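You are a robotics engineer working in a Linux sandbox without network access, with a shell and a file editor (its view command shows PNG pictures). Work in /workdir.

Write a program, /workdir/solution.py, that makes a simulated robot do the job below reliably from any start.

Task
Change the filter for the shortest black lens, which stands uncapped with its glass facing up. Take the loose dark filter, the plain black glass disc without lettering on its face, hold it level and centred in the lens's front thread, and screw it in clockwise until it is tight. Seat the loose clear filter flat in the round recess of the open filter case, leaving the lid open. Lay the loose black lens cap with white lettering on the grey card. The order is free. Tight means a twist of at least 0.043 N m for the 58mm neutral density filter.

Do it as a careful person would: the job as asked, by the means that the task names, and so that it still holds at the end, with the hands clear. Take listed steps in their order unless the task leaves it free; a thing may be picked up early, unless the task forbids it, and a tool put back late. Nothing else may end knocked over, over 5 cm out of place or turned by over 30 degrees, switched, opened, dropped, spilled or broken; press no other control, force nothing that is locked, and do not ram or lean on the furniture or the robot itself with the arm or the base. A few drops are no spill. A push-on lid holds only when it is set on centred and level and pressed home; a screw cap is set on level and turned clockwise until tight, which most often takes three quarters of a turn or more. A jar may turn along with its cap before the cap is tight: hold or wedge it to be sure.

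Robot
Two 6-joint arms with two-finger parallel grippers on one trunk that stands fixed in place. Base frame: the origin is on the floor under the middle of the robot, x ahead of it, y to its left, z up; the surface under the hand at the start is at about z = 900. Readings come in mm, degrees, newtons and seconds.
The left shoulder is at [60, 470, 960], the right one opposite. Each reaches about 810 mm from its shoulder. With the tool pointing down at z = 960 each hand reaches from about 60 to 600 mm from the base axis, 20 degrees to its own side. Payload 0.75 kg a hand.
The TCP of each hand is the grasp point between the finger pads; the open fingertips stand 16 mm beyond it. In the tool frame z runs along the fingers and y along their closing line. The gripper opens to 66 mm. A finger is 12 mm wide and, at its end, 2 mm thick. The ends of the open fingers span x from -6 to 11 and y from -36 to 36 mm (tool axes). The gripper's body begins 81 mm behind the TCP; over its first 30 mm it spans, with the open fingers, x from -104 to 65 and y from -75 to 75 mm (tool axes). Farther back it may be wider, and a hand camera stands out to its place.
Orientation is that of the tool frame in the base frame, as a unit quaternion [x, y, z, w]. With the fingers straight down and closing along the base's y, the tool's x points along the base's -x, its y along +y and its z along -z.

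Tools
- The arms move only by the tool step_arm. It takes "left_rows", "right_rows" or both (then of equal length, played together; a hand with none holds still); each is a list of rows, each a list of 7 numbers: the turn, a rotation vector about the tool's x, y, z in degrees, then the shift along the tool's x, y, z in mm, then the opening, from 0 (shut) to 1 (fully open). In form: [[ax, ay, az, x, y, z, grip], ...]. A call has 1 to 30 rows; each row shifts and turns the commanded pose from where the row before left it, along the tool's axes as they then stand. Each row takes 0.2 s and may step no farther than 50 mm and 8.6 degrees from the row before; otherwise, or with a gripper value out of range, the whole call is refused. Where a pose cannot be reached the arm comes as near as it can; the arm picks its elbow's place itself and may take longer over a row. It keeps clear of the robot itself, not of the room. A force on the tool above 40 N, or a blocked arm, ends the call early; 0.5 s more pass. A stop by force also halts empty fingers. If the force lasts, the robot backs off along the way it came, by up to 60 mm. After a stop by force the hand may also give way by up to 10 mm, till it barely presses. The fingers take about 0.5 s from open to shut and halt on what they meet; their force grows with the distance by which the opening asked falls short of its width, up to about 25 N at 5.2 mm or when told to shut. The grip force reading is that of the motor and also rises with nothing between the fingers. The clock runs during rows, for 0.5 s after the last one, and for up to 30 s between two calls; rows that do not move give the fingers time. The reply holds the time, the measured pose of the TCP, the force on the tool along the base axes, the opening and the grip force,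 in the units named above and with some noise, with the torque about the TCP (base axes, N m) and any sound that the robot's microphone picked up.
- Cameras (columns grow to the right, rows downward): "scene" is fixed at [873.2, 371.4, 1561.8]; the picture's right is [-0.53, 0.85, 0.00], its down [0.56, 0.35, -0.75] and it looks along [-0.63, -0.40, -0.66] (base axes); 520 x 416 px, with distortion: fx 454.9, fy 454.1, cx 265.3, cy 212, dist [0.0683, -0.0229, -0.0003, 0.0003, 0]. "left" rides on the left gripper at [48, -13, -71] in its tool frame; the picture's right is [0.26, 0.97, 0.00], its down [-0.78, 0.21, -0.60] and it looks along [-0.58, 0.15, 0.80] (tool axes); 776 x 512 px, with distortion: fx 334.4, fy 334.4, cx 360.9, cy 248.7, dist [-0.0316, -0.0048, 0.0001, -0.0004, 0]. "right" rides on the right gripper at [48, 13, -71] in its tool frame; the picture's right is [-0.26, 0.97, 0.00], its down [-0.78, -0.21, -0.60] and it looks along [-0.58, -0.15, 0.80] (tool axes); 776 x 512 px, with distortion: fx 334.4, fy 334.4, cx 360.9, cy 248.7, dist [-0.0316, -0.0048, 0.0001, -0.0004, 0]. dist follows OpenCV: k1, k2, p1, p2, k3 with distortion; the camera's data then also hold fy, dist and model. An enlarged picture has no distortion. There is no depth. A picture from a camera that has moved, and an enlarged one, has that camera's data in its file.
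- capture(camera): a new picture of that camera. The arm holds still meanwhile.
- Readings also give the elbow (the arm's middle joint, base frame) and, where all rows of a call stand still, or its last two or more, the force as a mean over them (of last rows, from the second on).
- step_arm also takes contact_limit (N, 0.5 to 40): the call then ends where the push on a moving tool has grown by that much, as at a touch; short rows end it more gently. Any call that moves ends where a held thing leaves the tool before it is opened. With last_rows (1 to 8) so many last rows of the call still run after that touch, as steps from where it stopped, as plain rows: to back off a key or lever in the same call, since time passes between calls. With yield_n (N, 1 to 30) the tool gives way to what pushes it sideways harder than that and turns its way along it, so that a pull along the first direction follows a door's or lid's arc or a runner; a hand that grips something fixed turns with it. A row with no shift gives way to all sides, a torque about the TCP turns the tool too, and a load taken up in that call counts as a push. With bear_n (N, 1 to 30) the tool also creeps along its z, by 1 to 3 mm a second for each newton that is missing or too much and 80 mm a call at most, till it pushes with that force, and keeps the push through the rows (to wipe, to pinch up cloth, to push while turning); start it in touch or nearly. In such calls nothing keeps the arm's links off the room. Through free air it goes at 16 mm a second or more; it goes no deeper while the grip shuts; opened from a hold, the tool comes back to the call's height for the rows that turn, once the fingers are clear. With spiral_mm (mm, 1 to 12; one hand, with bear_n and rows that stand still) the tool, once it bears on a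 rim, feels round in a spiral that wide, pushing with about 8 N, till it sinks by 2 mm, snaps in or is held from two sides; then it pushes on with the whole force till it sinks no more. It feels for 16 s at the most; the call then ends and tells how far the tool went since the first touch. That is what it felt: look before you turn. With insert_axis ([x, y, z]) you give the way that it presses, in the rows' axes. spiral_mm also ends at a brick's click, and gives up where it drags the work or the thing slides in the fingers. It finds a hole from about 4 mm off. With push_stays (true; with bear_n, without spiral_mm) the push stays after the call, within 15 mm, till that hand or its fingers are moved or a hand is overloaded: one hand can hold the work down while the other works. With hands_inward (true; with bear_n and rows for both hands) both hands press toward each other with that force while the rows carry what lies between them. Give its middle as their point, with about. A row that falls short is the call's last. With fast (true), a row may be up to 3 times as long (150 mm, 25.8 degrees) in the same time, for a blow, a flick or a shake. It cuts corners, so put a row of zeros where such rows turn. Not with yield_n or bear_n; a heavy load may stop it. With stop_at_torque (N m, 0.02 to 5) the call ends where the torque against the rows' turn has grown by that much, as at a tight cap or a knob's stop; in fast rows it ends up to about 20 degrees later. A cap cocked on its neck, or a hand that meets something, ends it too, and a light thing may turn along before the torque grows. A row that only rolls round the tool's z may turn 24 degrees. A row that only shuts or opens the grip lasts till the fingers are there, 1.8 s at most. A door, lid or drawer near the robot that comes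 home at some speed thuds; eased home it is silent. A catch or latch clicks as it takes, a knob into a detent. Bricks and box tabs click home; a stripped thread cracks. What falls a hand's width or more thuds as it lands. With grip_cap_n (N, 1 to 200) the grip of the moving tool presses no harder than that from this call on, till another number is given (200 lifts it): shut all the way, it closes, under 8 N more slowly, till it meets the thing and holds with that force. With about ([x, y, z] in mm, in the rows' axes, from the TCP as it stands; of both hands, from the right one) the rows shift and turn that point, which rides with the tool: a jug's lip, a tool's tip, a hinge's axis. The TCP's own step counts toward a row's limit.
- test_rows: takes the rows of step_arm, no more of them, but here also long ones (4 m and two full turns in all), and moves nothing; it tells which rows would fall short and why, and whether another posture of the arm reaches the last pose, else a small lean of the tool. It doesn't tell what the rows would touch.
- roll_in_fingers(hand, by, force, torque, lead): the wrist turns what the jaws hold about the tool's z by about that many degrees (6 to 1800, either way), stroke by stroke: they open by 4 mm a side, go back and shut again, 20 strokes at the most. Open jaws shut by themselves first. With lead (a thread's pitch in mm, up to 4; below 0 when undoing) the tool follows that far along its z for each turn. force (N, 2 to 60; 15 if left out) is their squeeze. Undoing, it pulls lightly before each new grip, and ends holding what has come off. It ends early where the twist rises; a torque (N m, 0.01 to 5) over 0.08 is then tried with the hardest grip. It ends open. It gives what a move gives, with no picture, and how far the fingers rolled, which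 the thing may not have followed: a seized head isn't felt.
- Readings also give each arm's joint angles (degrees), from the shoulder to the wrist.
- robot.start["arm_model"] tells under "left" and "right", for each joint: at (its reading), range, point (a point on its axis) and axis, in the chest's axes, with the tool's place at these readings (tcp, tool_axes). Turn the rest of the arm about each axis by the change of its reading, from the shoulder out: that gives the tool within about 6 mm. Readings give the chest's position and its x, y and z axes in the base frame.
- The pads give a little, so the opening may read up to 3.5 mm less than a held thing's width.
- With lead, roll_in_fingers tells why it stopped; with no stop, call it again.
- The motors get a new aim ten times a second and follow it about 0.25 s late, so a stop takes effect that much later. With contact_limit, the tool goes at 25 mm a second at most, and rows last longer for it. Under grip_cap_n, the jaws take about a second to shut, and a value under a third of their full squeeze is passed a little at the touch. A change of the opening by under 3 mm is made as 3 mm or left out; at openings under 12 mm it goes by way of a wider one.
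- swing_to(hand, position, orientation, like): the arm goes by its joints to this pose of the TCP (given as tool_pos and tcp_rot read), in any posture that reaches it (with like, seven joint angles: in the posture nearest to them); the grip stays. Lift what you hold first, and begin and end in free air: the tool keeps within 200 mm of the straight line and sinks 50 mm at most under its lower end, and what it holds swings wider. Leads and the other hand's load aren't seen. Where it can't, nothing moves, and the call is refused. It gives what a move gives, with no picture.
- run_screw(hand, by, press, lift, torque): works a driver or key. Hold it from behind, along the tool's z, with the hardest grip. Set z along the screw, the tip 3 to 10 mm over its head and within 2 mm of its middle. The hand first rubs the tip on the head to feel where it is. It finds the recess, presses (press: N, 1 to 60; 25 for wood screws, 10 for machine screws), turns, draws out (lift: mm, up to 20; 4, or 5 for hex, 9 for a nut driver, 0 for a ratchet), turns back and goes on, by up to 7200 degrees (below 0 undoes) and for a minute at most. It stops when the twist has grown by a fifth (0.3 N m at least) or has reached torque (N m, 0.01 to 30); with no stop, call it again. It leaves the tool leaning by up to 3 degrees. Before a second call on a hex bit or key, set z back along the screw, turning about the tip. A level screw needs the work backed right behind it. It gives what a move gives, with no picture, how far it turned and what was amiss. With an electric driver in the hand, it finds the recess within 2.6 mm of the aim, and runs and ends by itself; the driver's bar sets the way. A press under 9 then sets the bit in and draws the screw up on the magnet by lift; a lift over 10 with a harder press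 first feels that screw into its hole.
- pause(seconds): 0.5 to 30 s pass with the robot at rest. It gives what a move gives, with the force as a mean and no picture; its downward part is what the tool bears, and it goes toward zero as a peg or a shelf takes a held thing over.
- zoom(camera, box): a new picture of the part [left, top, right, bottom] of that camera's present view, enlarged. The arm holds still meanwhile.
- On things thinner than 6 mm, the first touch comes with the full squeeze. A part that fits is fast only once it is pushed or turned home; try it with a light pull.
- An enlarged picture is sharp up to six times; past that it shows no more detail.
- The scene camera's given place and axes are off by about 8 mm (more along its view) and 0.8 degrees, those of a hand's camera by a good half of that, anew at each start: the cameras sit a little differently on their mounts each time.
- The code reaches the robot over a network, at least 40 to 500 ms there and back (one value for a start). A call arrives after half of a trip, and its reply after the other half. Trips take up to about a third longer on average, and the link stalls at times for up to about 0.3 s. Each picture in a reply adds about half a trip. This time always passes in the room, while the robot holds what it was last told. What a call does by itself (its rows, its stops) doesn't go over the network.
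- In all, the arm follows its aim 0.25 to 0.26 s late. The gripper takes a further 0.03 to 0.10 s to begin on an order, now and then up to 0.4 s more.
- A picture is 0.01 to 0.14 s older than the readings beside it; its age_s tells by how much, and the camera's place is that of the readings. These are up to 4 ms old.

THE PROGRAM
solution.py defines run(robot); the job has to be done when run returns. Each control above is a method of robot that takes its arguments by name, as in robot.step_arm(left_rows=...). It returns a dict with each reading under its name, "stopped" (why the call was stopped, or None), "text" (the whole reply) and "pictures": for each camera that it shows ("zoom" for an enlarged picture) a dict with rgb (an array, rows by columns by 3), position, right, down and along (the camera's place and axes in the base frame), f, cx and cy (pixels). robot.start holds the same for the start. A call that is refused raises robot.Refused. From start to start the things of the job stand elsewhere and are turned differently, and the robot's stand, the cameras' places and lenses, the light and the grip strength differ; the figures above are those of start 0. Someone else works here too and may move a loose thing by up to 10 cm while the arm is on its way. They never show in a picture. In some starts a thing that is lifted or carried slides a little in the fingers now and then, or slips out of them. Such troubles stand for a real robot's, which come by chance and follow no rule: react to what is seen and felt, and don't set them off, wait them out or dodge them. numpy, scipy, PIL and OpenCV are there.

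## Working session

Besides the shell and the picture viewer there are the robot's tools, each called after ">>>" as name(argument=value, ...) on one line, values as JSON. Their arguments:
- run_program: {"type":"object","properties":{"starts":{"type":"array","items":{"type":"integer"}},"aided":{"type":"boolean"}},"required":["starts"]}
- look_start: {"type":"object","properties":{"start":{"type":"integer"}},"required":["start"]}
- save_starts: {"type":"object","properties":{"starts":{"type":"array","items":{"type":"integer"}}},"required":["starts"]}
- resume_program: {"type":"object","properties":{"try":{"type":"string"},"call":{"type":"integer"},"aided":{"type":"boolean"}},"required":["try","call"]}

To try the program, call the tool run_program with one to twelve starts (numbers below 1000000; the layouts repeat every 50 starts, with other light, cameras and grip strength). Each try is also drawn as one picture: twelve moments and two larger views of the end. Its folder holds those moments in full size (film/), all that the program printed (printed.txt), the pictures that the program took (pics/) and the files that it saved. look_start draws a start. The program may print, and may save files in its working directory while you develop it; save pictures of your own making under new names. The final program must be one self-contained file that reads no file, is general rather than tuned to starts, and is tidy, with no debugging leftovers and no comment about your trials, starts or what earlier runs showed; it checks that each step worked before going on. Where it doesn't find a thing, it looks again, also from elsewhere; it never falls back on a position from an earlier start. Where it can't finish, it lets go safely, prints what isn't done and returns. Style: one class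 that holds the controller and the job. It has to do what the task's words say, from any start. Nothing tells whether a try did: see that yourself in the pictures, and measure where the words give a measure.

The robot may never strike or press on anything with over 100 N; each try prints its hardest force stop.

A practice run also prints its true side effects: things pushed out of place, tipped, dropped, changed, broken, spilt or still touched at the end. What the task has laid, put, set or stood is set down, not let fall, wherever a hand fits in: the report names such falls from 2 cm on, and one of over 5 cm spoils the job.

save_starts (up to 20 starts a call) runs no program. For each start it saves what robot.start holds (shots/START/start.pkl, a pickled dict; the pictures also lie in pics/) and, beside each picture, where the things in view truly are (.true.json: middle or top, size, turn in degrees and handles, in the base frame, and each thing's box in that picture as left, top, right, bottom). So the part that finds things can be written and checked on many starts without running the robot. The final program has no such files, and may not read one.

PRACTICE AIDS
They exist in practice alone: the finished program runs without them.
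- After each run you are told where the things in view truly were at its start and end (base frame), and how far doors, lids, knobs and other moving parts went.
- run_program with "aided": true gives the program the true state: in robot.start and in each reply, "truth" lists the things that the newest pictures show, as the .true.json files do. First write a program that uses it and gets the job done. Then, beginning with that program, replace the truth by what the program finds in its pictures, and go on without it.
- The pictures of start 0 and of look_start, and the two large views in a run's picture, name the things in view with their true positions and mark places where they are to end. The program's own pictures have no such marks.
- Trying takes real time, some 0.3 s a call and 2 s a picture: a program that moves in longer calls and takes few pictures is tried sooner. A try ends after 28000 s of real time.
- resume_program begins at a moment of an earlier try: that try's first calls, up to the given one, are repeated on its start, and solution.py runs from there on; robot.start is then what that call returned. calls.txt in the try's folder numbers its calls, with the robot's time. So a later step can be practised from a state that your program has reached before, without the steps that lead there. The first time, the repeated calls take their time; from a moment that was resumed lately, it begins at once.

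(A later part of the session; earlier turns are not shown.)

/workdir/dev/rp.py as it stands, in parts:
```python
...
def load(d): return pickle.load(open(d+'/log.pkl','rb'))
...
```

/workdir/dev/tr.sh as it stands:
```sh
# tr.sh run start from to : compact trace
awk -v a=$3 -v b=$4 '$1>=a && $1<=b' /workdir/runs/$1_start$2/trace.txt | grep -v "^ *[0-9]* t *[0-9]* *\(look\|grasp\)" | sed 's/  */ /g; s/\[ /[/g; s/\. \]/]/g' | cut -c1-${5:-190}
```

```bash
cd /workdir; cat dev/pk.py; python3 dev/pk.py 2 1 029:0:162 029:0:165 029:0:186 029:0:189; sh dev/tr.sh 029 0 433 700 170 | head -120
```

```text
import pickle,sys,cv2,numpy as np
# pk.py cols scale run:start:call ...
cols,sc=int(sys.argv[1]),float(sys.argv[2]); T=[]; C={}
for a in sys.argv[3:]:
    r,s,i=a.split(':'); d='/workdir/runs/%s_start%s/log.pkl'%(r,s)
    L=C.setdefault(d,None) or pickle.load(open(d,'rb')); C[d]=L
    i=int(i)
    while not L[i][2].get("pictures"): i-=1
    im=list(L[int(i)][2]['pictures'].values())[0]['rgb'][...,::-1]
    im=(255*(im/255.)**0.7).astype(np.uint8); im=cv2.resize(im,(int(776*sc),int(512*sc)),interpolation=cv2.INTER_AREA); cv2.putText(im,a,(4,14),0,.5,(0,0,255),1); T.append(im)
T+=[0*T[0]]*(-len(T)%cols); cv2.imwrite('/workdir/v/m.png',np.vstack([np.hstack(T[i:i+cols]) for i in range(0,len(T),cols)]))
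433 t 799 release right [1] -> tip [374.5 -110.9 966.1] tilt [-0.3 -0.3] q5 165 gap 66.0 Fz -4.1 tw -0.021 lens[379, -121]/-91/0/908 dark[379, -121]/60/0/962
433 t 799 run_in right [4] -> 329.5318668916441
433 t 799 set_on_lens right [12] -> 
441 t 818 measure right lens [375.3 -109.7 899.9] [1] -> fit [374.58 -110.47 899.86] up [0. 0.] sh 0.61 dark[379, -121]/60/0/962 lens[379, -121]/-91/0/908
441 t 818 measure right dark [374.6 -110.5 962.9] [0] -> fit [378.55 -108.87 966.99] up [0.77 0.45] sh 0.43 dark[379, -121]/60/0/962 lens[379, -121]/-91/0/908
441 t 818 inspect_dark right [1] -> 
442 t 820 release right [1] -> tip [375.3 -109.6 983.6] tilt [-0. 0.1] q5 -165 gap 66.0 Fz 0.3 tw -0.012 lens[379, -121]/-91/0/908 dark[379, -121]/60/0/962
452 t 844 shut right [1] -> tip [375.2 -109.7 966.8] tilt [0.2 0] q5 165 gap 56.3 Fz 1.4 tw -0.010
454 t 852 roll right -330 11.5 [1] -> -329.4 tip [375.7 -110.1 967.3] tilt [0.2 0.2] q5 -164 gap 56.4 Fz 15.0 tw -0.106 lens[379, -120]/-90/0/908 dark[379, -120]/30/0/963
456 t 854 release right [1] -> tip [375.4 -110.1 967.6] tilt [0.2 0.2] q5 -164 gap 66.0 Fz -1.8 tw -0.016 lens[379, -120]/-90/0/908 dark[379, -121]/30/0/963
465 t 878 shut right [1] -> tip [374.8 -111.2 966.5] tilt [0.1 -0.1] q5 165 gap 58.7 Fz 0.0 tw -0.001
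467 t 885 roll right -330 11.5 [1] -> -329.5 tip [374.5 -111. 965] tilt [-0.1 -0] q5 -165 gap 58.7 Fz 10.6 tw -0.086 lens[379, -121]/-84/0/908 dark[379, -121]/-1/0/963
468 t 886 take_off_lens right [27] -> 
473 t 890 measure right lens [374.6 -110.5 899.9] [1] -> fit [374.71 -110.77 899.86] up [-0. -0.] sh 0.78 dark[379, -121]/-1/0/981 lens[379, -121]/-84/0/908
473 t 890 measure right dark [374.5 -111. 981] [0] -> fit [374.97 -111.19 980.83] up [0.43 0.43] sh 0.80 dark[379, -121]/-1/0/981 lens[379, -121]/-84/0/908
473 t 890 check_hold right shape [0] -> foot [0.7 -0. 2.44]
475 t 892 carry right [374.7 -110.8 969.9] [2] -> tip [373.7 -111.7 972.6] tilt [-0.1 -0] q5 -165 gap 58.7 Fz -5.1 tw 0.004
477 t 895 carry right [374.7 -110.8 964.4] [2] -> tip [374.4 -111.3 966.9] tilt [-0.1 -0.1] q5 -165 gap 58.7 Fz -6.2 tw -0.002
479 t 902 roll right 330 11.5 [1] -> 329.5 tip [374.7 -111.6 964.5] tilt [-0.3 -0.3] q5 165 gap 58.7 Fz 11.2 tw -0.010 lens[379, -121]/-84/0/908 dark[379, -121]/29/0/962
481 t 905 release right [1] -> tip [374.8 -111.3 964.9] tilt [-0.2 -0.2] q5 165 gap 66.0 Fz -5.3 tw -0.027 lens[379, -121]/-84/0/908 dark[379, -121]/29/0/962
481 t 905 run_in right [4] -> 329.48039255345077
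481 t 905 set_on_lens right [13] -> 
488 t 923 measure right lens [374.7 -110.8 899.9] [1] -> fit [374.44 -110.95 899.86] up [0. 0.] sh 0.62 dark[379, -121]/29/0/962 lens[379, -121]/-84/0/908
488 t 923 measure right dark [374.4 -110.9 962.9] [0] -> fit [381.11 -108.52 969.85] up [1.95 0.84] sh 0.59 dark[379, -121]/29/0/962 lens[379, -121]/-84/0/908
488 t 923 inspect_dark right [1] -> 
489 t 924 release right [1] -> tip [374.9 -110.3 985.6] tilt [0.3 0.3] q5 -165 gap 66.0 Fz -2.0 tw -0.013 lens[379, -121]/-84/0/908 dark[379, -121]/29/0/962
498 t 948 shut right [1] -> tip [374.7 -110.7 967.3] tilt [0.1 0.1] q5 165 gap 56.3 Fz -0.2 tw -0.015
500 t 955 roll right -330 11.5 [1] -> -329.5 tip [374.7 -111. 967.5] tilt [-0. 0.1] q5 -165 gap 56.3 Fz 14.2 tw -0.063 lens[379, -121]/-84/0/908 dark[379, -121]/-2/0/963
502 t 957 release right [1] -> tip [374.3 -111.1 967.9] tilt [-0.1 -0] q5 -165 gap 66.0 Fz -4.9 tw 0.000 lens[379, -121]/-84/0/908 dark[379, -121]/-2/0/963
512 t 982 shut right [1] -> tip [374.3 -111.5 965.3] tilt [0.1 -0.1] q5 165 gap 58.7 Fz -0.7 tw -0.010
514 t 989 roll right -330 11.5 [1] -> -329.4 tip [374. -111.5 964.8] tilt [-0.1 -0.2] q5 -164 gap 58.7 Fz 10.9 tw -0.111 lens[379, -122]/-79/0/908 dark[379, -121]/-32/0/9
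515 t 990 take_off_lens right [27] -> 
520 t 994 measure right lens [374.4 -110.9 899.9] [1] -> fit [373.87 -111.69 899.86] up [0. 0.] sh 0.79 dark[380, -120]/-32/0/981 lens[379, -122]/-79/0/908
520 t 994 measure right dark [375. -110.4 980.9] [0] -> fit [375.15 -110.48 980.68] up [0.47 0.19] sh 0.85 dark[380, -120]/-32/0/981 lens[379, -122]/-79/0/908
520 t 994 check_hold right shape [0] -> foot [0.8 0.01 2.23]
522 t 997 carry right [373.9 -111.7 969.9] [2] -> tip [373.1 -112. 971.2] tilt [-0. -0.1] q5 -165 gap 58.7 Fz 3.3 tw 0.012
526 t1001 carry right [373.9 -111.7 964.4] [4] -> tip [373.3 -112.2 966.9] tilt [0.1 0.1] q5 -165 gap 58.7 Fz -2.5 tw -0.011
528 t1011 roll right 330 11.5 [1] -> 329.4 tip [372.8 -113.1 964] tilt [-0.3 -0.3] q5 164 gap 58.7 Fz 8.7 tw 0.015 lens[377, -123]/-79/0/908 dark[377, -123]/-1/0/962
530 t1013 release right [1] -> tip [372.8 -113. 964.2] tilt [-0.3 -0.2] q5 165 gap 66.0 Fz -1.7 tw 0.030 lens[378, -123]/-79/0/908 dark[378, -123]/-2/0/962
530 t1013 run_in right [4] -> 329.42646038507047
530 t1013 set_on_lens right [15] -> 
538 t1032 measure right lens [373.9 -111.7 899.9] [1] -> fit [373.15 -112.6 899.86] up [0. 0.] sh 0.62 dark[378, -123]/-2/0/962 lens[378, -123]/-79/0/908
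538 t1032 measure right dark [373.1 -112.6 962.9] [0] -> fit [379.94 -110.13 969.59] up [2.07 0.76] sh 0.55 dark[378, -123]/-2/0/962 lens[378, -123]/-79/0/908
538 t1032 inspect_dark right [1] -> 
539 t1034 release right [1] -> tip [373.7 -112.7 982.2] tilt [-0.1 -0.1] q5 -165 gap 66.0 Fz 1.8 tw 0.033 lens[378, -123]/-79/0/908 dark[378, -123]/-2/0/962
550 t1059 shut right [1] -> tip [372.8 -113. 966] tilt [-0.1 -0.1] q5 165 gap 58.7 Fz -2.2 tw -0.012
552 t1066 roll right -330 11.5 [1] -> -329.4 tip [372.5 -113.1 966.1] tilt [-0.2 -0.1] q5 -165 gap 58.7 Fz 9.1 tw -0.028 lens[377, -123]/-79/0/908 dark[377, -123]/-32/0/9
554 t1069 release right [1] -> tip [372.4 -112.7 967.1] tilt [-0.2 -0.1] q5 -164 gap 66.0 Fz -6.5 tw 0.030 lens[377, -123]/-79/0/908 dark[377, -123]/-32/0/963
564 t1093 shut right [1] -> tip [373.2 -112.4 966.1] tilt [0.1 0] q5 165 gap 58.8 Fz 0.2 tw 0.001
566 t1100 roll right -330 11.5 [1] -> -329.4 tip [373.3 -112.6 965.9] tilt [-0. 0.] q5 -164 gap 58.8 Fz 11.4 tw -0.059 lens[377, -123]/-74/0/908 dark[377, -123]/-63/0/963
567 t1101 take_off_lens right [29] -> 
572 t1105 measure right lens [373.1 -112.6 899.9] [1] -> fit [372.53 -112.83 899.86] up [-0. 0.] sh 0.82 dark[377, -124]/-62/0/981 lens[377, -123]/-74/0/908
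572 t1105 measure right dark [373.1 -113.1 981.1] [0] -> fit [372.53 -113.55 981.06] up [0.53 0.42] sh 0.81 dark[377, -124]/-62/0/981 lens[377, -123]/-74/0/908
572 t1105 check_hold right shape [0] -> foot [-0.46 0.09 3.2 ]
574 t1108 carry right [372.5 -112.8 969.9] [2] -> tip [372.6 -112.7 973.6] tilt [0. 0.] q5 -165 gap 58.8 Fz -5.0 tw 0.002
577 t1111 carry right [372.5 -112.8 964.4] [3] -> tip [373.2 -112.6 966] tilt [-0. -0.] q5 -165 gap 58.8 Fz -4.3 tw 0.011
579 t1124 roll right 330 11.5 [1] -> 329.4 tip [372.7 -112.6 965.1] tilt [-0.1 -0] q5 165 gap 58.8 Fz 13.1 tw -0.003 lens[377, -123]/-75/0/908 dark[377, -123]/-32/0/962
581 t1126 release right [1] -> tip [372.6 -112.4 965.3] tilt [-0.1 0] q5 165 gap 66.0 Fz -2.6 tw -0.029 lens[377, -123]/-75/0/908 dark[377, -123]/-32/0/962
581 t1126 run_in right [4] -> 329.3966132972679
581 t1126 set_on_lens right [14] -> 
588 t1144 measure right lens [372.5 -112.8 899.9] [1] -> fit [372.3 -113.07 899.87] up [0. 0.] sh 0.64 dark[377, -123]/-32/0/962 lens[377, -123]/-75/0/908
588 t1144 measure right dark [372.3 -113.1 962.9] [0] -> fit [372.22 -113.17 961.62] up [0.73 0.11] sh 0.59 dark[377, -123]/-32/0/962 lens[377, -123]/-75/0/908
588 t1144 inspect_dark right [1] -> 1.249 
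591 t1150 shut right [1] -> tip [371.9 -113.4 965] tilt [-0.1 -0.1] q5 -165 gap 58.7 Fz 0.6 tw 0.002
593 t1162 roll right 330 11.5 [1] -> 329.2 tip [371.5 -114. 963.9] tilt [-0.3 -0.2] q5 164 gap 58.7 Fz 12.0 tw 0.064 lens[376, -123]/-76/0/908 dark[376, -123]/-1/0/961
595 t1165 release right [1] -> tip [371.4 -114. 964] tilt [-0.3 -0.2] q5 165 gap 66.0 Fz 0.1 tw -0.017 lens[376, -124]/-76/0/908 dark[376, -124]/-1/0/962
595 t1165 run_in right [4] -> 658.5994929778545
603 t1184 measure right lens [372.3 -113.1 899.9] [1] -> fit [371.63 -113.36 899.87] up [0. 0.] sh 0.68 dark[376, -124]/-1/0/962 lens[376, -124]/-76/0/908
603 t1184 measure right dark [371.6 -113.4 962.9] [0] -> fit [371.57 -113.52 960.96] up [0.75 0] sh 0.56 dark[376, -124]/-1/0/962 lens[376, -124]/-76/0/908
603 t1184 inspect_dark right [1] -> 1.903 
609 t1192 shut right [1] -> tip [371.3 -113.5 966.6] tilt [-0.1 -0] q5 -165 gap 56.3 Fz -1.4 tw 0.006
611 t1195 roll right 10 4 [1] -> 9.861 tip [371.5 -113.5 966.2] tilt [-0.1 -0] q5 -155 gap 56.3 Fz 11.6 tw 0.035 lens[376, -123]/-76/0/908 dark[376, -123]/-12/0/961
612 t1196 roll right 10 4 [1] -> 9.901 tip [371.5 -113.5 966.1] tilt [-0.1 -0.1] q5 -145 gap 56.3 Fz 13.1 tw 0.051 lens[376, -123]/-76/0/908 dark[376, -123]/-22/0/961
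613 t1197 roll right 10 4 [1] -> 10.01 tip [371.5 -113.5 966.2] tilt [-0.1 -0] q5 -135 gap 56.3 Fz 7.6 tw 0.019 lens[376, -123]/-77/0/908 dark[376, -123]/-32/0/961
614 t1198 roll right 10 4 [1] -> 10.15 tip [371.4 -113.6 966.2] tilt [-0.1 -0] q5 -125 gap 56.3 Fz 6.1 tw 0.047 lens[376, -124]/-77/0/908 dark[376, -124]/-42/0/961
615 t1200 roll right 10 4 [1] -> 9.788 tip [371.4 -113.6 966.2] tilt [-0.2 -0] q5 -115 gap 56.3 Fz 10.1 tw 0.083 lens[376, -124]/-77/0/908 dark[376, -124]/-51/0/961
616 t1201 roll right 10 4 [1] -> 10.06 tip [371.4 -113.6 966.1] tilt [-0.2 -0] q5 -105 gap 56.3 Fz 9.9 tw 0.102 lens[376, -124]/-78/0/908 dark[376, -124]/-62/0/961
618 t1203 roll right 10 4 [1] -> 9.507 tip [371.4 -113.6 966.1] tilt [-0.2 -0] q5 -95 gap 56.3 Fz 13.1 tw 0.201 lens[376, -124]/-83/0/908 dark[376, -124]/-71/0/961
619 t1204 roll right 10 4 [1] -> 9.882 tip [371.4 -113.6 966.1] tilt [-0.2 -0] q5 -86 gap 56.3 Fz 14.0 tw 0.171 lens[376, -124]/-93/0/908 dark[376, -124]/-81/0/961
621 t1207 release right [1] -> tip [371.4 -113.6 966.7] tilt [-0.2 -0] q5 -85 gap 66.0 Fz -5.1 tw -0.029 lens[376, -124]/-94/0/908 dark[376, -124]/-82/0/962
621 t1207 tighten right [12] -> True 737.7586407253583
626 t1214 measure right lens [371.6 -113.4 899.9] [1] -> fit [371.38 -114.05 899.87] up [0. 0.] sh 0.68 dark[376, -124]/-82/0/962 lens[376, -124]/-94/0/908
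626 t1214 measure right dark [371.4 -114. 962.9] [0] -> fit [378.03 -111.46 968.88] up [1.38 0.58] sh 0.71 dark[376, -124]/-82/0/962 lens[376, -124]/-94/0/908
626 t1214 inspect_dark right [1] -> 
627 t1215 release right [1] -> tip [371.7 -112.4 984.1] tilt [0.1 0.2] q5 -165 gap 66.0 Fz -4.7 tw 0.002 lens[376, -124]/-94/0/908 dark[376, -124]/-82/0/962
634 t1237 shut right [1] -> tip [371.5 -113.9 966.1] tilt [0.1 -0.1] q5 165 gap 56.1 Fz -0.4 tw -0.047
636 t1244 roll right -330 11.5 [1] -> -329.7 tip [371.6 -113.9 966.6] tilt [0.1 -0] q5 -165 gap 56.1 Fz 15.9 tw -0.038 lens[376, -124]/-93/0/908 dark[376, -124]/-112/0/96
638 t1246 release right [1] -> tip [371.6 -113.8 966.7] tilt [0.2 0] q5 -165 gap 66.0 Fz 0.7 tw -0.019 lens[376, -124]/-93/0/908 dark[376, -124]/-111/0/962
647 t1270 shut right [1] -> tip [372. -114.3 965] tilt [0. -0.1] q5 165 gap 58.7 Fz 0.2 tw 0.012
649 t1278 roll right -330 11.5 [1] -> -329.7 tip [372. -114.2 965.1] tilt [0. -0.] q5 -165 gap 58.7 Fz 16.5 tw -0.032 lens[376, -124]/-92/0/908 dark[376, -124]/-142/0/963
651 t1280 release right [1] -> tip [371.9 -114.1 965.2] tilt [0.1 0] q5 -165 gap 66.0 Fz 0.9 tw 0.030 lens[376, -124]/-92/0/908 dark[376, -124]/-142/0/963
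660 t1304 shut right [1] -> tip [371.1 -114. 965.4] tilt [-0. -0.] q5 165 gap 58.8 Fz 1.1 tw -0.025
662 t1311 roll right -330 11.5 [1] -> -329.3 tip [371. -113.9 965] tilt [-0. 0.] q5 -164 gap 58.8 Fz 17.6 tw -0.176 lens[376, -124]/-90/0/908 dark[376, -124]/-172/0/963
663 t1312 take_off_lens right [37] -> 
668 t1316 measure right lens [371.4 -114. 899.9] [1] -> fit [371.18 -113.76 899.87] up [0. 0.] sh 0.74 dark[377, -123]/-171/0/979 lens[376, -124]/-90/0/908
668 t1316 measure right dark [372.9 -113.5 979.3] [0] -> fit [372.84 -112.83 979.06] up [0.58 0.07] sh 0.80 dark[377, -123]/-171/0/979 lens[376, -124]/-90/0/908
668 t1316 check_hold right shape [0] -> foot [0.6 0.04 2.47]
670 t1318 carry right [371.2 -113.8 969.9] [2] -> tip [371.4 -114.3 970.9] tilt [0.2 0] q5 -165 gap 58.8 Fz -4.8 tw -0.020
672 t1321 carry right [371.2 -113.8 964.4] [2] -> tip [370.4 -113.8 967] tilt [0.1 0.1] q5 -165 gap 58.8 Fz -4.4 tw 0.005
674 t1328 roll right 330 11.5 [1] -> 329.6 tip [370.2 -114.4 964.6] tilt [-0.2 -0.2] q5 165 gap 58.8 Fz 5.4 tw 0.013 lens[375, -124]/-90/0/908 dark[375, -124]/-141/0/962
676 t1331 release right [1] -> tip [370.2 -114.3 964.8] tilt [-0.2 -0.2] q5 165 gap 66.0 Fz -1.4 tw -0.023 lens[375, -124]/-90/0/908 dark[375, -124]/-141/0/962
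676 t1331 run_in right [4] -> 329.5912110108169
676 t1331 set_on_lens right [13] -> 
684 t1350 measure right lens [371.2 -113.8 899.9] [1] -> fit [370.45 -114.1 899.87] up [0. 0.] sh 0.64 dark[375, -124]/-141/0/962 lens[375, -124]/-90/0/908
684 t1350 measure right dark [370.5 -114.1 962.9] [0] -> fit [370.45 -114.18 961.78] up [0.46 -0.1 ] sh 0.62 dark[375, -124]/-141/0/962 lens[375, -124]/-90/0/908
684 t1350 inspect_dark right [1] -> 1.087 
692 t1360 shut right [1] -> tip [370.2 -114.1 966.8] tilt [0. 0.1] q5 -165 gap 57.1 Fz 1.0 tw 0.002
694 t1368 roll right 330 11.5 [1] -> 329.6 tip [369.8 -114.3 965.9] tilt [-0. -0.1] q5 165 gap 57.1 Fz 7.4 tw -0.016 lens[374, -124]/-91/0/908 dark[374, -124]/-111/0/961
696 t1370 release right [1] -> tip [369.8 -114.2 966] tilt [0. -0.1] q5 165 gap 66.0 Fz -0.9 tw 0.010 lens[375, -124]/-91/0/908 dark[375, -124]/-111/0/962
696 t1370 run_in right [4] -> 659.2237267221428
```

View /workdir/v/m.png

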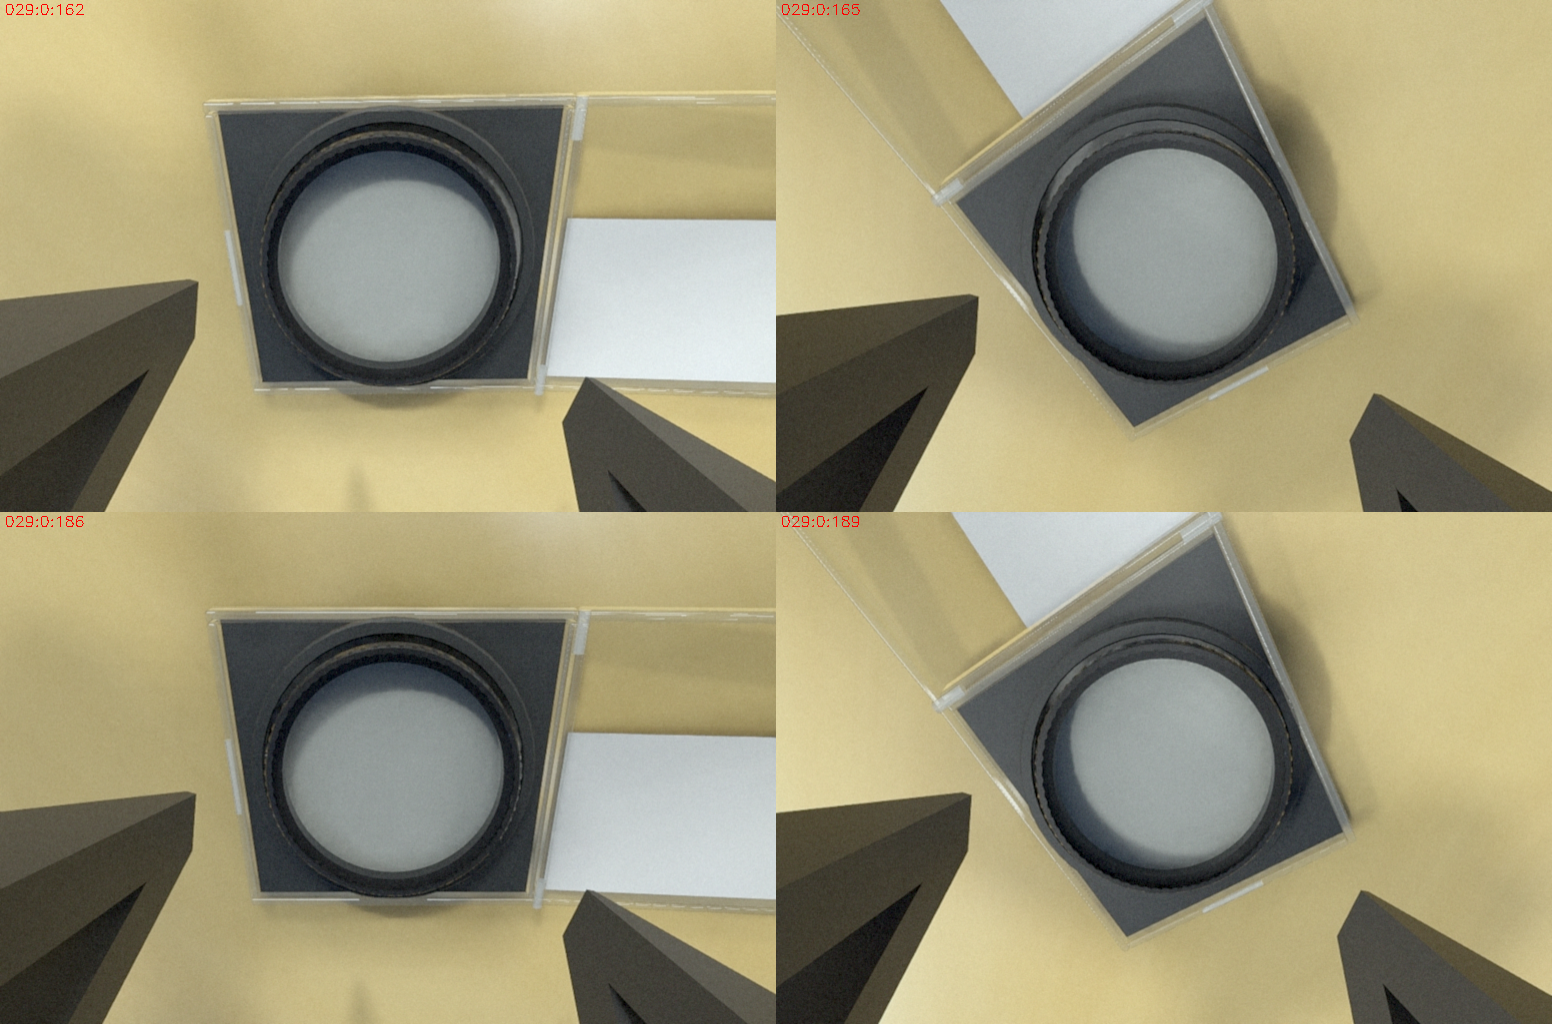

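```bash
cd /workdir; python3 dev/pk.py 2 1 029:0:441 029:0:588 029:0:626 029:0:603; grep -h "inspect_dark\|tighten\|!!" runs/029_start5/trace.txt runs/029_start44/trace.txt | cut -c1-120 | sed 's/  */ /g'
```

```text
195 t 387 measure left shape [531.1 255.5 902.9] [0] -> !! a thing isn't where it was expected clear[539, 259]/139/0/9
195 t 387 inspect_case left [529.8 256.1 900.6] [3] -> !! a thing isn't where it was expected 
195 t 387 seat_clear [49] -> !! a thing isn't where it was expected 
237 t 489 seat_clear [40] -> !! the clear isn't to be found 
277 t 589 seat_clear [40] -> !! the clear isn't to be found 
317 t 690 seat_clear [40] -> !! the clear isn't to be found 
357 t 792 seat_clear [40] -> !! the clear isn't to be found 
397 t 893 seat_clear [40] -> !! the clear isn't to be found 
422 t 950 screw_in_dark [25] -> !! the dark has slipped out 
472 t1049 inspect_dark right [1] -> 0.8664 
484 t1079 inspect_dark right [1] -> 1.29 
500 t1126 inspect_dark right [1] -> 2.442 
530 t1171 tighten right [15] -> True 768.1573513716406
535 t1181 inspect_dark right [1] -> 
599 t1346 inspect_dark right [1] -> 1.546 
613 t1390 inspect_dark right [1] -> 
673 t1554 inspect_dark right [1] -> 1.592 
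698 t1612 inspect_dark right [1] -> 2.695 
711 t1636 inspect_dark right [1] -> 
771 t1800 inspect_dark right [1] -> 1.899 
786 t1841 inspect_dark right [1] -> 2.39 
798 t1863 tighten right [9] -> True 718.6215896517967
803 t1871 inspect_dark right [1] -> 2.432 
129 t 259 measure left cap [ 293.2 -141. 900. ] [1] -> !! a thing isn't where it was expected 
129 t 259 pick left cap 28 [8] -> !! a thing isn't where it was expected 
129 t 259 lay_cap [13] -> !! a thing isn't where it was expected 
234 t 445 measure left shape [385.1 446.2 902.6] [0] -> !! a thing isn't where it was expected clear[381, 447]/-58/1/9
234 t 445 inspect_case left [385.5 445.9 899.9] [3] -> !! a thing isn't where it was expected 
234 t 445 seat_clear [65] -> !! a thing isn't where it was expected 
276 t 542 seat_clear [40] -> !! the clear isn't to be found 
318 t 637 seat_clear [42] -> !! the clear isn't to be found 
358 t 731 seat_clear [40] -> !! the clear isn't to be found 
398 t 824 seat_clear [40] -> !! the clear isn't to be found 
438 t 918 seat_clear [40] -> !! the clear isn't to be found 
519 t1096 inspect_dark left [1] -> 
570 t1217 inspect_dark left [1] -> 0.6877 
587 t1263 inspect_dark left [3] -> 1.785 
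605 t1291 tighten left [13] -> True 748.1365833619656
610 t1299 inspect_dark left [1] -> 
671 t1460 inspect_dark left [1] -> 
724 t1588 inspect_dark left [1] -> 1.056 
739 t1628 inspect_dark left [1] -> 
801 t1788 inspect_dark left [1] -> 
846 t1902 inspect_dark left [1] -> 
899 t2030 inspect_dark left [1] -> 
945 t2152 inspect_dark left [1] -> 1.074 
960 t2191 inspect_dark left [1] -> 
1028 t2341 screw_in_dark [590] -> !! the dark filter doesn't get tight 
1038 t2364 inspect_dark left [1] -> 
1087 t2486 inspect_dark left [1] -> 0.8576 
1110 t2534 inspect_dark left [1] -> 
1170 t2691 inspect_dark left [1] -> 0.773 
1188 t2738 inspect_dark left [1] -> 
1255 t2898 inspect_dark left [1] -> 1.008 
1270 t2942 inspect_dark left [1] -> 
1339 t3104 inspect_dark left [1] -> 1.012 
1353 t3147 inspect_dark left [1] -> 
1422 t3309 inspect_dark left [1] -> 0.9908 
1440 t3353 inspect_dark left [1] -> 1.68 
1458 t3381 tighten left [11] -> True 728.4805105201431
1463 t3389 inspect_dark left [1] -> 2.172 
```

View /workdir/v/m.png

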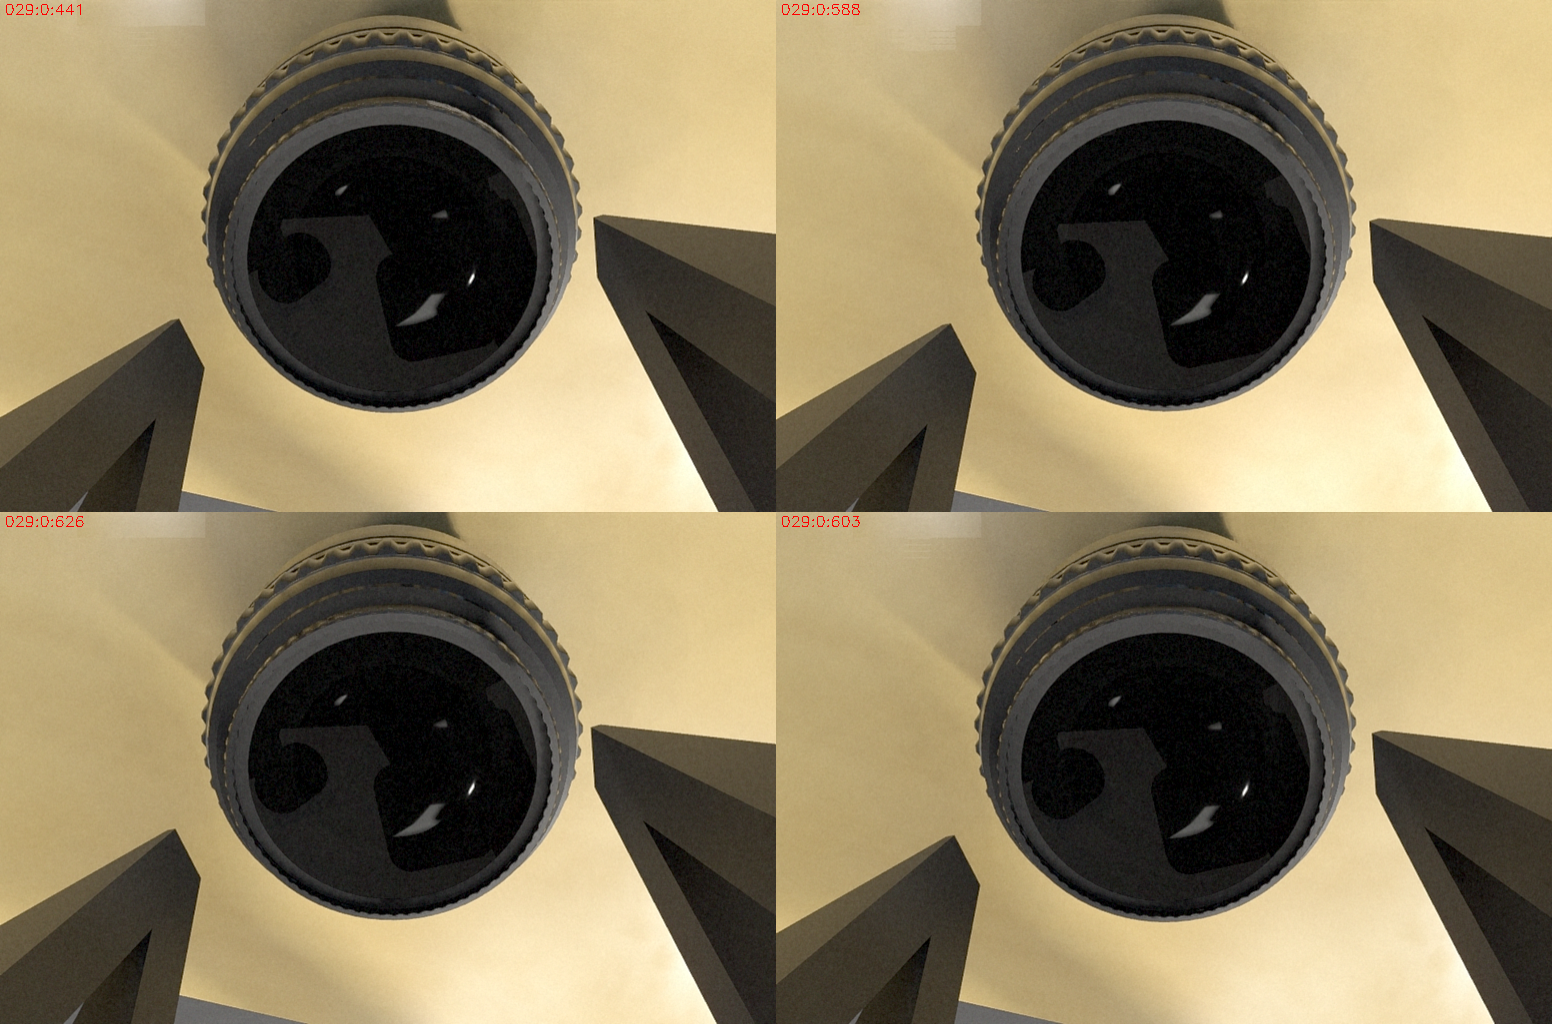

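```bash
cd /workdir; cat dev/rp.py
python3 - <<'E'
import pickle
for s in (0,5,44):
    L=pickle.load(open('runs/029_start%d/log.pkl'%s,'rb'))
    for i,(n,k,o,x) in enumerate(L):
        if x and x['tag'] and 'inspect_case' in x['tag'] and n=='zoom':
            t=x['truth']; print(s,i,{k:t['clear'][k] for k in ('centre','tilt','foot_top_z')},t['case']['centre'],t['case']['tilt'])
E
sh dev/tr.sh 029 5 410 535 175
```

```text
import pickle,sys,numpy as np
exec(open('/workdir/dev/p1.py').read()+open('/workdir/dev/p2.py').read()+open('/workdir/dev/p3.py').read())
np.set_printoptions(suppress=True,linewidth=220,precision=2)
NM={'dark':'58mm neutral density filter','clear':'58mm UV filter','cap':'standard prime front cap','case':'58mm UV filter case','lens':'standard prime lens','card':'plastic grey card'}
def load(d): return pickle.load(open(d+'/log.pkl','rb'))
def state(L,i):
    """a job whose arms are as they were at call i (after it)"""
    class R: start=L[0][2]
    j=FilterChange(R)
    x=L[min(i+1,len(L)-1)][3]
    for a in j.arms:
        a.errors=L[i][3]['errors'][a.name]; a.q=x['q'][a.name]; a.calibrated=bool(np.any(a.errors))
    return j
def pic_of(L,i):
    o=L[i][2]['pictures']; return picture(list(o.values())[0]),list(o.values())[0]['rgb']
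0 162 {'centre': [512.0, 247.0, 907.0], 'tilt': 1, 'foot_top_z': [903.0, 911.0]} [511.0, 247.0, 904.0] 0
0 165 {'centre': [512.0, 247.0, 907.0], 'tilt': 1, 'foot_top_z': [903.0, 911.0]} [511.0, 247.0, 904.0] 0
0 186 {'centre': [511.0, 247.0, 907.0], 'tilt': 0, 'foot_top_z': [903.0, 910.0]} [511.0, 247.0, 904.0] 0
0 189 {'centre': [511.0, 247.0, 907.0], 'tilt': 0, 'foot_top_z': [903.0, 910.0]} [511.0, 247.0, 904.0] 0
5 195 {'centre': [539.0, 259.0, 907.0], 'tilt': 0, 'foot_top_z': [903.0, 910.0]} [540.0, 259.0, 904.0] 0
44 210 {'centre': [381.0, 446.0, 907.0], 'tilt': 1, 'foot_top_z': [903.0, 911.0]} [380.0, 447.0, 904.0] 0
44 213 {'centre': [381.0, 446.0, 907.0], 'tilt': 1, 'foot_top_z': [903.0, 911.0]} [380.0, 447.0, 904.0] 0
44 234 {'centre': [381.0, 447.0, 907.0], 'tilt': 1, 'foot_top_z': [903.0, 911.0]} [381.0, 446.0, 904.0] 0
410 t 927 locate right dark [6] -> [444.2 -119.7 900] 
415 t 937 measure right dark [444.2 -119.7 900] [1] -> fit [444.46 -119.93 900.04] up [0.49 -0.57] sh 1.00 dark[450, -120]/-90/0/900
418 t 944 shut right [1] -> tip [444.1 -119.9 904.4] tilt [-0. 0.] q5 -47 gap 57.9 Fz 2.3 tw 0.001
421 t 947 measure right dark [444.2 -120.3 923.9] [1] -> fit [444.26 -120.37 923.87] up [0.73 -0.43] sh 0.90 dark[450, -120]/-90/1/923
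421 t 947 check_hold right [1] -> foot [0.15 -0.49 4.42]
421 t 947 pick right dark 0 [17] -> 
422 t 950 screw_in_dark [25] -> !! the dark has slipped out 
427 t 958 release right [1] -> tip [444.7 -119.3 1003.3] tilt [0.6 0.8] q5 -47 gap 65.9 Fz -3.9 tw 0.048
430 t 962 locate right lens [3] -> [374.2 -20.9 900] 
434 t 973 measure right lens [374.2 -20.9 900] [1] -> fit [375.11 -19.79 900.67] up [0.22 -0.22] sh 0.92 lens[380, -20]/-90/0/908
440 t 987 locate right dark [6] -> [443.8 -145.1 900] 
445 t 995 measure right dark [443.8 -145.1 900] [1] -> fit [442.94 -145.39 899.71] up [-0.13 -0.19] sh 0.99 dark[449, -145]/-95/0/900
449 t1004 shut right [1] -> tip [443.7 -144.8 903.2] tilt [-0. 0.2] q5 -2 gap 58.6 Fz -1.3 tw -0.019
452 t1007 measure right dark [443.3 -145.6 925.1] [1] -> fit [444.12 -145.04 925.4 ] up [-0.57 -0.36] sh 0.95 dark[450, -145]/-95/0/925
452 t1007 check_hold right [1] -> foot [0. -0.05 3.12]
452 t1007 pick right dark 0 [18] -> 
463 t1030 measure right lens [375.1 -19.8 900.7] [3] -> fit [375.21 -19.93 900.67] up [0. -0.] sh 0.78 dark[379, -19]/83/2/979 lens[380, -20]/-90/0/908
463 t1030 measure right dark [374.9 -18.6 980.8] [0] -> fit [374.88 -18.68 980.86] up [-0.51 -1.25] sh 0.82 dark[379, -19]/83/2/979 lens[380, -20]/-90/0/908
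463 t1030 check_hold right shape [0] -> foot [-0.04 -0.03 3.03]
466 t1035 carry right [375.2 -19.9 970.7] [3] -> tip [375.2 -20.8 971.2] tilt [-0.2 -0.4] q5 -165 gap 58.6 Fz 7.1 tw 0.012
468 t1038 carry right [375.2 -19.9 965.2] [2] -> tip [375.5 -20.1 966.8] tilt [-0. -0.1] q5 -165 gap 58.6 Fz -4.3 tw -0.002
470 t1048 roll right 330 11.5 [1] -> 329.6 tip [374.7 -20.2 964.7] tilt [-0.4 -0.3] q5 165 gap 58.9 Fz 5.1 tw 0.058 lens[380, -21]/-91/0/908 dark[380, -21]/113/1/962
472 t1049 measure right lens [375.2 -19.9 900.7] [1] -> fit [374.93 -20.02 900.67] up [0. 0.] sh 0.48 dark[380, -20]/113/0/962 lens[380, -20]/-91/0/908
472 t1049 measure right dark [374.9 -20. 963.7] [0] -> fit [375.06 -20.19 962.81] up [0.43 -0.12] sh 0.70 dark[380, -20]/113/0/962 lens[380, -20]/-91/0/908
472 t1049 inspect_dark right [1] -> 0.8664 
477 t1059 release right [1] -> tip [359.1 -43. 964.6] tilt [-0.3 0.1] q5 165 gap 65.9 Fz 6.0 tw 0.010 lens[364, -44]/-113/0/908 dark[364, -44]/113/0/962
477 t1059 run_in right [9] -> 329.6472712353852
477 t1059 set_on_lens right [21] -> 
484 t1079 measure right lens [358.8 -43.6 900.7] [1] -> fit [358.69 -43.67 900.67] up [0. -0.] sh 0.61 dark[364, -44]/113/0/962 lens[364, -44]/-113/0/908
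484 t1079 measure right dark [358.7 -43.7 963.7] [0] -> fit [358.67 -43.93 962.38] up [1.07 -0.26] sh 0.65 dark[364, -44]/113/0/962 lens[364, -44]/-113/0/908
484 t1079 inspect_dark right [1] -> 1.29 
488 t1088 shut right [1] -> tip [358.7 -42.9 967.6] tilt [0. 0.3] q5 -165 gap 56.6 Fz 8.9 tw 0.001
490 t1102 roll right 330 11.5 [1] -> 329.7 tip [358.7 -43. 966.6] tilt [0. 0.2] q5 165 gap 56.6 Fz 18.3 tw 0.057 lens[364, -43]/-114/0/908 dark[364, -43]/142/0/961
492 t1105 release right [1] -> tip [358.9 -42.3 966.3] tilt [0. 0.4] q5 165 gap 65.9 Fz 6.1 tw 0.000 lens[364, -43]/-114/0/908 dark[364, -43]/142/0/962
492 t1105 run_in right [4] -> 659.3857572387556
500 t1126 measure right lens [358.7 -43.7 900.7] [1] -> fit [358.71 -43.01 900.67] up [0. -0.] sh 0.62 dark[364, -43]/142/0/962 lens[364, -43]/-114/0/908
500 t1126 measure right dark [358.7 -43. 963.7] [0] -> fit [358.53 -43.23 961.23] up [1.4 0.26] sh 0.69 dark[364, -43]/142/0/962 lens[364, -43]/-114/0/908
500 t1126 inspect_dark right [1] -> 2.442 
515 t1148 shut right [1] -> tip [358.8 -43.5 967] tilt [0.1 0] q5 -165 gap 56.6 Fz 6.5 tw -0.018
517 t1151 roll right 10 4 [1] -> 9.596 tip [358.6 -43.3 966.4] tilt [0. 0.1] q5 -155 gap 56.6 Fz 10.6 tw 0.048 lens[364, -43]/-114/0/908 dark[364, -43]/133/0/961
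518 t1153 roll right 10 4 [1] -> 10.1 tip [358.4 -43.4 966.3] tilt [-0.1 0.1] q5 -145 gap 56.6 Fz 13.9 tw 0.039 lens[364, -43]/-114/0/908 dark[364, -43]/123/0/961
519 t1154 roll right 10 4 [1] -> 9.808 tip [358.4 -43.4 966.3] tilt [-0.1 0.1] q5 -135 gap 56.6 Fz 15.5 tw 0.059 lens[364, -43]/-114/0/908 dark[364, -43]/113/0/961
520 t1156 roll right 10 4 [1] -> 9.99 tip [358.2 -43.6 966.3] tilt [-0.1 0.2] q5 -125 gap 56.6 Fz 0.4 tw 0.028 lens[364, -43]/-114/0/908 dark[364, -43]/103/0/961
521 t1157 roll right 10 4 [1] -> 10.32 tip [358.3 -43.6 966.2] tilt [-0. 0.1] q5 -115 gap 56.6 Fz 15.1 tw 0.009 lens[364, -43]/-115/0/908 dark[364, -43]/93/0/961
522 t1159 roll right 10 4 [1] -> 9.708 tip [358.4 -43.6 966.2] tilt [-0. 0.1] q5 -105 gap 56.6 Fz 10.4 tw 0.029 lens[364, -43]/-115/0/908 dark[364, -43]/83/0/961
524 t1162 roll right 10 4 [1] -> 10.05 tip [358.4 -43.7 966.2] tilt [0. 0.1] q5 -95 gap 56.6 Fz 17.7 tw 0.031 lens[364, -44]/-115/0/908 dark[364, -44]/73/0/961
525 t1163 roll right 10 4 [1] -> 9.835 tip [358.2 -43.8 966.5] tilt [-0. 0.1] q5 -85 gap 56.6 Fz 10.5 tw 0.051 lens[364, -44]/-115/0/908 dark[364, -44]/63/0/961
526 t1165 roll right 10 4 [1] -> 9.782 tip [358. -44. 966.5] tilt [-0.1 0] q5 -75 gap 56.6 Fz 4.5 tw 0.092 lens[364, -44]/-116/0/908 dark[364, -44]/53/0/961
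527 t1166 roll right 10 4 [1] -> 10.2 tip [358.1 -44. 966.4] tilt [-0. -0.] q5 -65 gap 56.6 Fz 10.2 tw 0.120 lens[364, -44]/-117/0/908 dark[364, -44]/43/0/961
528 t1168 roll right 10 4 [1] -> 9.384 tip [358.3 -44.1 966.3] tilt [0. -0.] q5 -56 gap 56.3 Fz 13.8 tw 0.150 lens[364, -44]/-123/0/908 dark[364, -44]/34/0/961
530 t1171 release right [1] -> tip [358.4 -43.7 966.3] tilt [0.1 0.1] q5 -55 gap 65.9 Fz 5.1 tw -0.019 lens[364, -45]/-124/0/908 dark[364, -45]/34/0/962
530 t1171 tighten right [15] -> True 768.1573513716406
535 t1181 measure right lens [358.7 -43. 900.7] [1] -> fit [358.55 -44.61 900.67] up [0. 0.] sh 0.65 dark[364, -45]/34/0/962 lens[364, -45]/-124/0/908
535 t1181 measure right dark [358.6 -44.6 963.7] [0] -> fit [364.7 -41.67 969] up [1.7 0.66] sh 0.65 dark[364, -45]/34/0/962 lens[364, -45]/-124/0/908
535 t1181 inspect_dark right [1] -> 
```

```bash
cd /workdir; python3 - <<'E'
import pickle,glob,os
L=pickle.load(open('runs/029_start5/log.pkl','rb'))
for i in (420,421,422,423): print(i,L[i][0],L[i][2]['text'][:300].replace('\n',' | '))
for d in sorted(glob.glob('runs/*')):
    if not os.path.exists(d+'/log.pkl'): continue
    try: L=pickle.load(open(d+'/log.pkl','rb'))
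    except Exception as e: print(d,'x'); continue
    a=[i for i,l in enumerate(L) if len(l)>3 and l[3] and 'seat_clear' in l[3].get('tag',[]) and l[0]=='zoom']
    b=[i for i,l in enumerate(L) if len(l)>3 and l[3] and 'screw_in_dark' in l[3].get('tag',[]) and l[0]=='zoom']
    if a or b: print(d,len(L),[(i,L[i][3]['truth'].get('clear',{}).get('tilt'),L[i][3]['truth'].get('clear',{}).get('foot_top_z')) for i in a[2:]],len(b))
E
```

```text
420 swing_to time_s: 947.0 | left_tool_pos: [258.6, 473.4, 1126.3] | left_tcp_rot: [0.01, 1.0, 0.006, 0.024] | left_wrist_force: [0.6, -0.2, 0.7] | left_moment: [-0.02, 0.01, 0.02] | left_finger_gap: 65.9 | left_grip_force: 0.1 | left_joint angles: [-0.3, -30.5, 0.0, 105.6, -0.7, 102.2, -1.5] | left_elbow: [-41.0, 470.0, 1249.0
421 zoom 1.88 times; it has an f, cx and cy of its own
422 step_arm time_s: 950.3 | left_tool_pos: [258.6, 473.4, 1126.3] | left_tcp_rot: [0.01, 1.0, 0.006, 0.024] | left_wrist_force: [-0.4, 0.3, 0.2] | left_moment: [0.0, 0.0, -0.01] | left_finger_gap: 65.9 | left_grip_force: 0.0 | left_joint angles: [-0.3, -30.5, 0.0, 105.6, -0.7, 102.2, -1.6] | left_elbow: [-41.0, 470.0, 1249.0] | 
423 swing_to time_s: 951.4 | left_tool_pos: [258.6, 473.4, 1126.3] | left_tcp_rot: [0.01, 1.0, 0.006, 0.024] | left_wrist_force: [0.3, -0.1, -0.1] | left_moment: [0.01, -0.03, 0.06] | left_finger_gap: 65.9 | left_grip_force: 0.1 | left_joint angles: [-0.3, -30.5, 0.0, 105.6, -0.7, 102.2, -1.6] | left_elbow: [-41.0, 470.0, 1249.Traceback (most recent call last):
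  File "<stdin>", line 8, in <module>
ValueError: The truth value of an array with more than one element is ambiguous. Use a.any() or a.all()
```

```bash
cd /workdir; python3 - <<'E'
import pickle,glob,os
L=pickle.load(open('runs/029_start5/log.pkl','rb'))
for i in (422,423,424,425,426,427): print(i,L[i][0],L[i][2]['stopped'],L[i][2]['right_tool_pos'],L[i][2]['right_finger_gap'],L[i][2]['text'].split('\n')[-1][:200], [l for l in L[i][2]['text'].split('\n') if 'sound' in l or 'heard' in l])
for d in sorted(glob.glob('runs/*')):
    if not os.path.exists(d+'/log.pkl'): continue
    try: L=pickle.load(open(d+'/log.pkl','rb'))
    except Exception as e: print(d,'x'); continue
    ok=lambda l,t: isinstance(l,tuple) and len(l)>3 and isinstance(l[3],dict) and t in l[3].get('tag',[]) and l[0]=='zoom'
    a=[i for i,l in enumerate(L) if ok(l,'seat_clear')]
    b=[i for i,l in enumerate(L) if ok(l,'screw_in_dark')]
    if a or b: print(d,len(L),[(i,L[i][3]['truth'].get('clear',{}).get('tilt'),L[i][3]['truth'].get('clear',{}).get('foot_top_z')) for i in a[2:]],len(b))
E
python3 dev/pk.py 2 1 029:0:150 029:5:195 029:44:210 029:44:234
```

```text
422 step_arm stopped in row 8 (right hand): the held thing left the tool; the commanded pose is now the measured one [448.7, -116.4, 994.8] 34.9 stopped in row 8 (right hand): the held thing left the tool; the commanded pose is now the measured one []
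423 swing_to None [448.7, -116.7, 993.1] 0.0 chest axes: [[1.0, 0.0, 0.0], [0.0, 1.0, 0.0], [0.0, 0.0, 1.0]] []
424 step_arm None [448.8, -116.2, 1018.7] 0.0 chest axes: [[1.0, 0.0, 0.0], [0.0, 1.0, 0.0], [0.0, 0.0, 1.0]] []
425 swing_to None [448.8, -116.2, 1019.1] 0.0 chest axes: [[1.0, 0.0, 0.0], [0.0, 1.0, 0.0], [0.0, 0.0, 1.0]] []
426 swing_to None [448.9, -116.3, 1019.4] 0.0 chest axes: [[1.0, 0.0, 0.0], [0.0, 1.0, 0.0], [0.0, 0.0, 1.0]] []
427 step_arm None [449.0, -116.3, 1019.9] 65.9 chest axes: [[1.0, 0.0, 0.0], [0.0, 1.0, 0.0], [0.0, 0.0, 1.0]] []Traceback (most recent call last):
  File "<stdin>", line 9, in <module>
  File "<stdin>", line 8, in <lambda>
ValueError: The truth value of an array with more than one element is ambiguous. Use a.any() or a.all()
```

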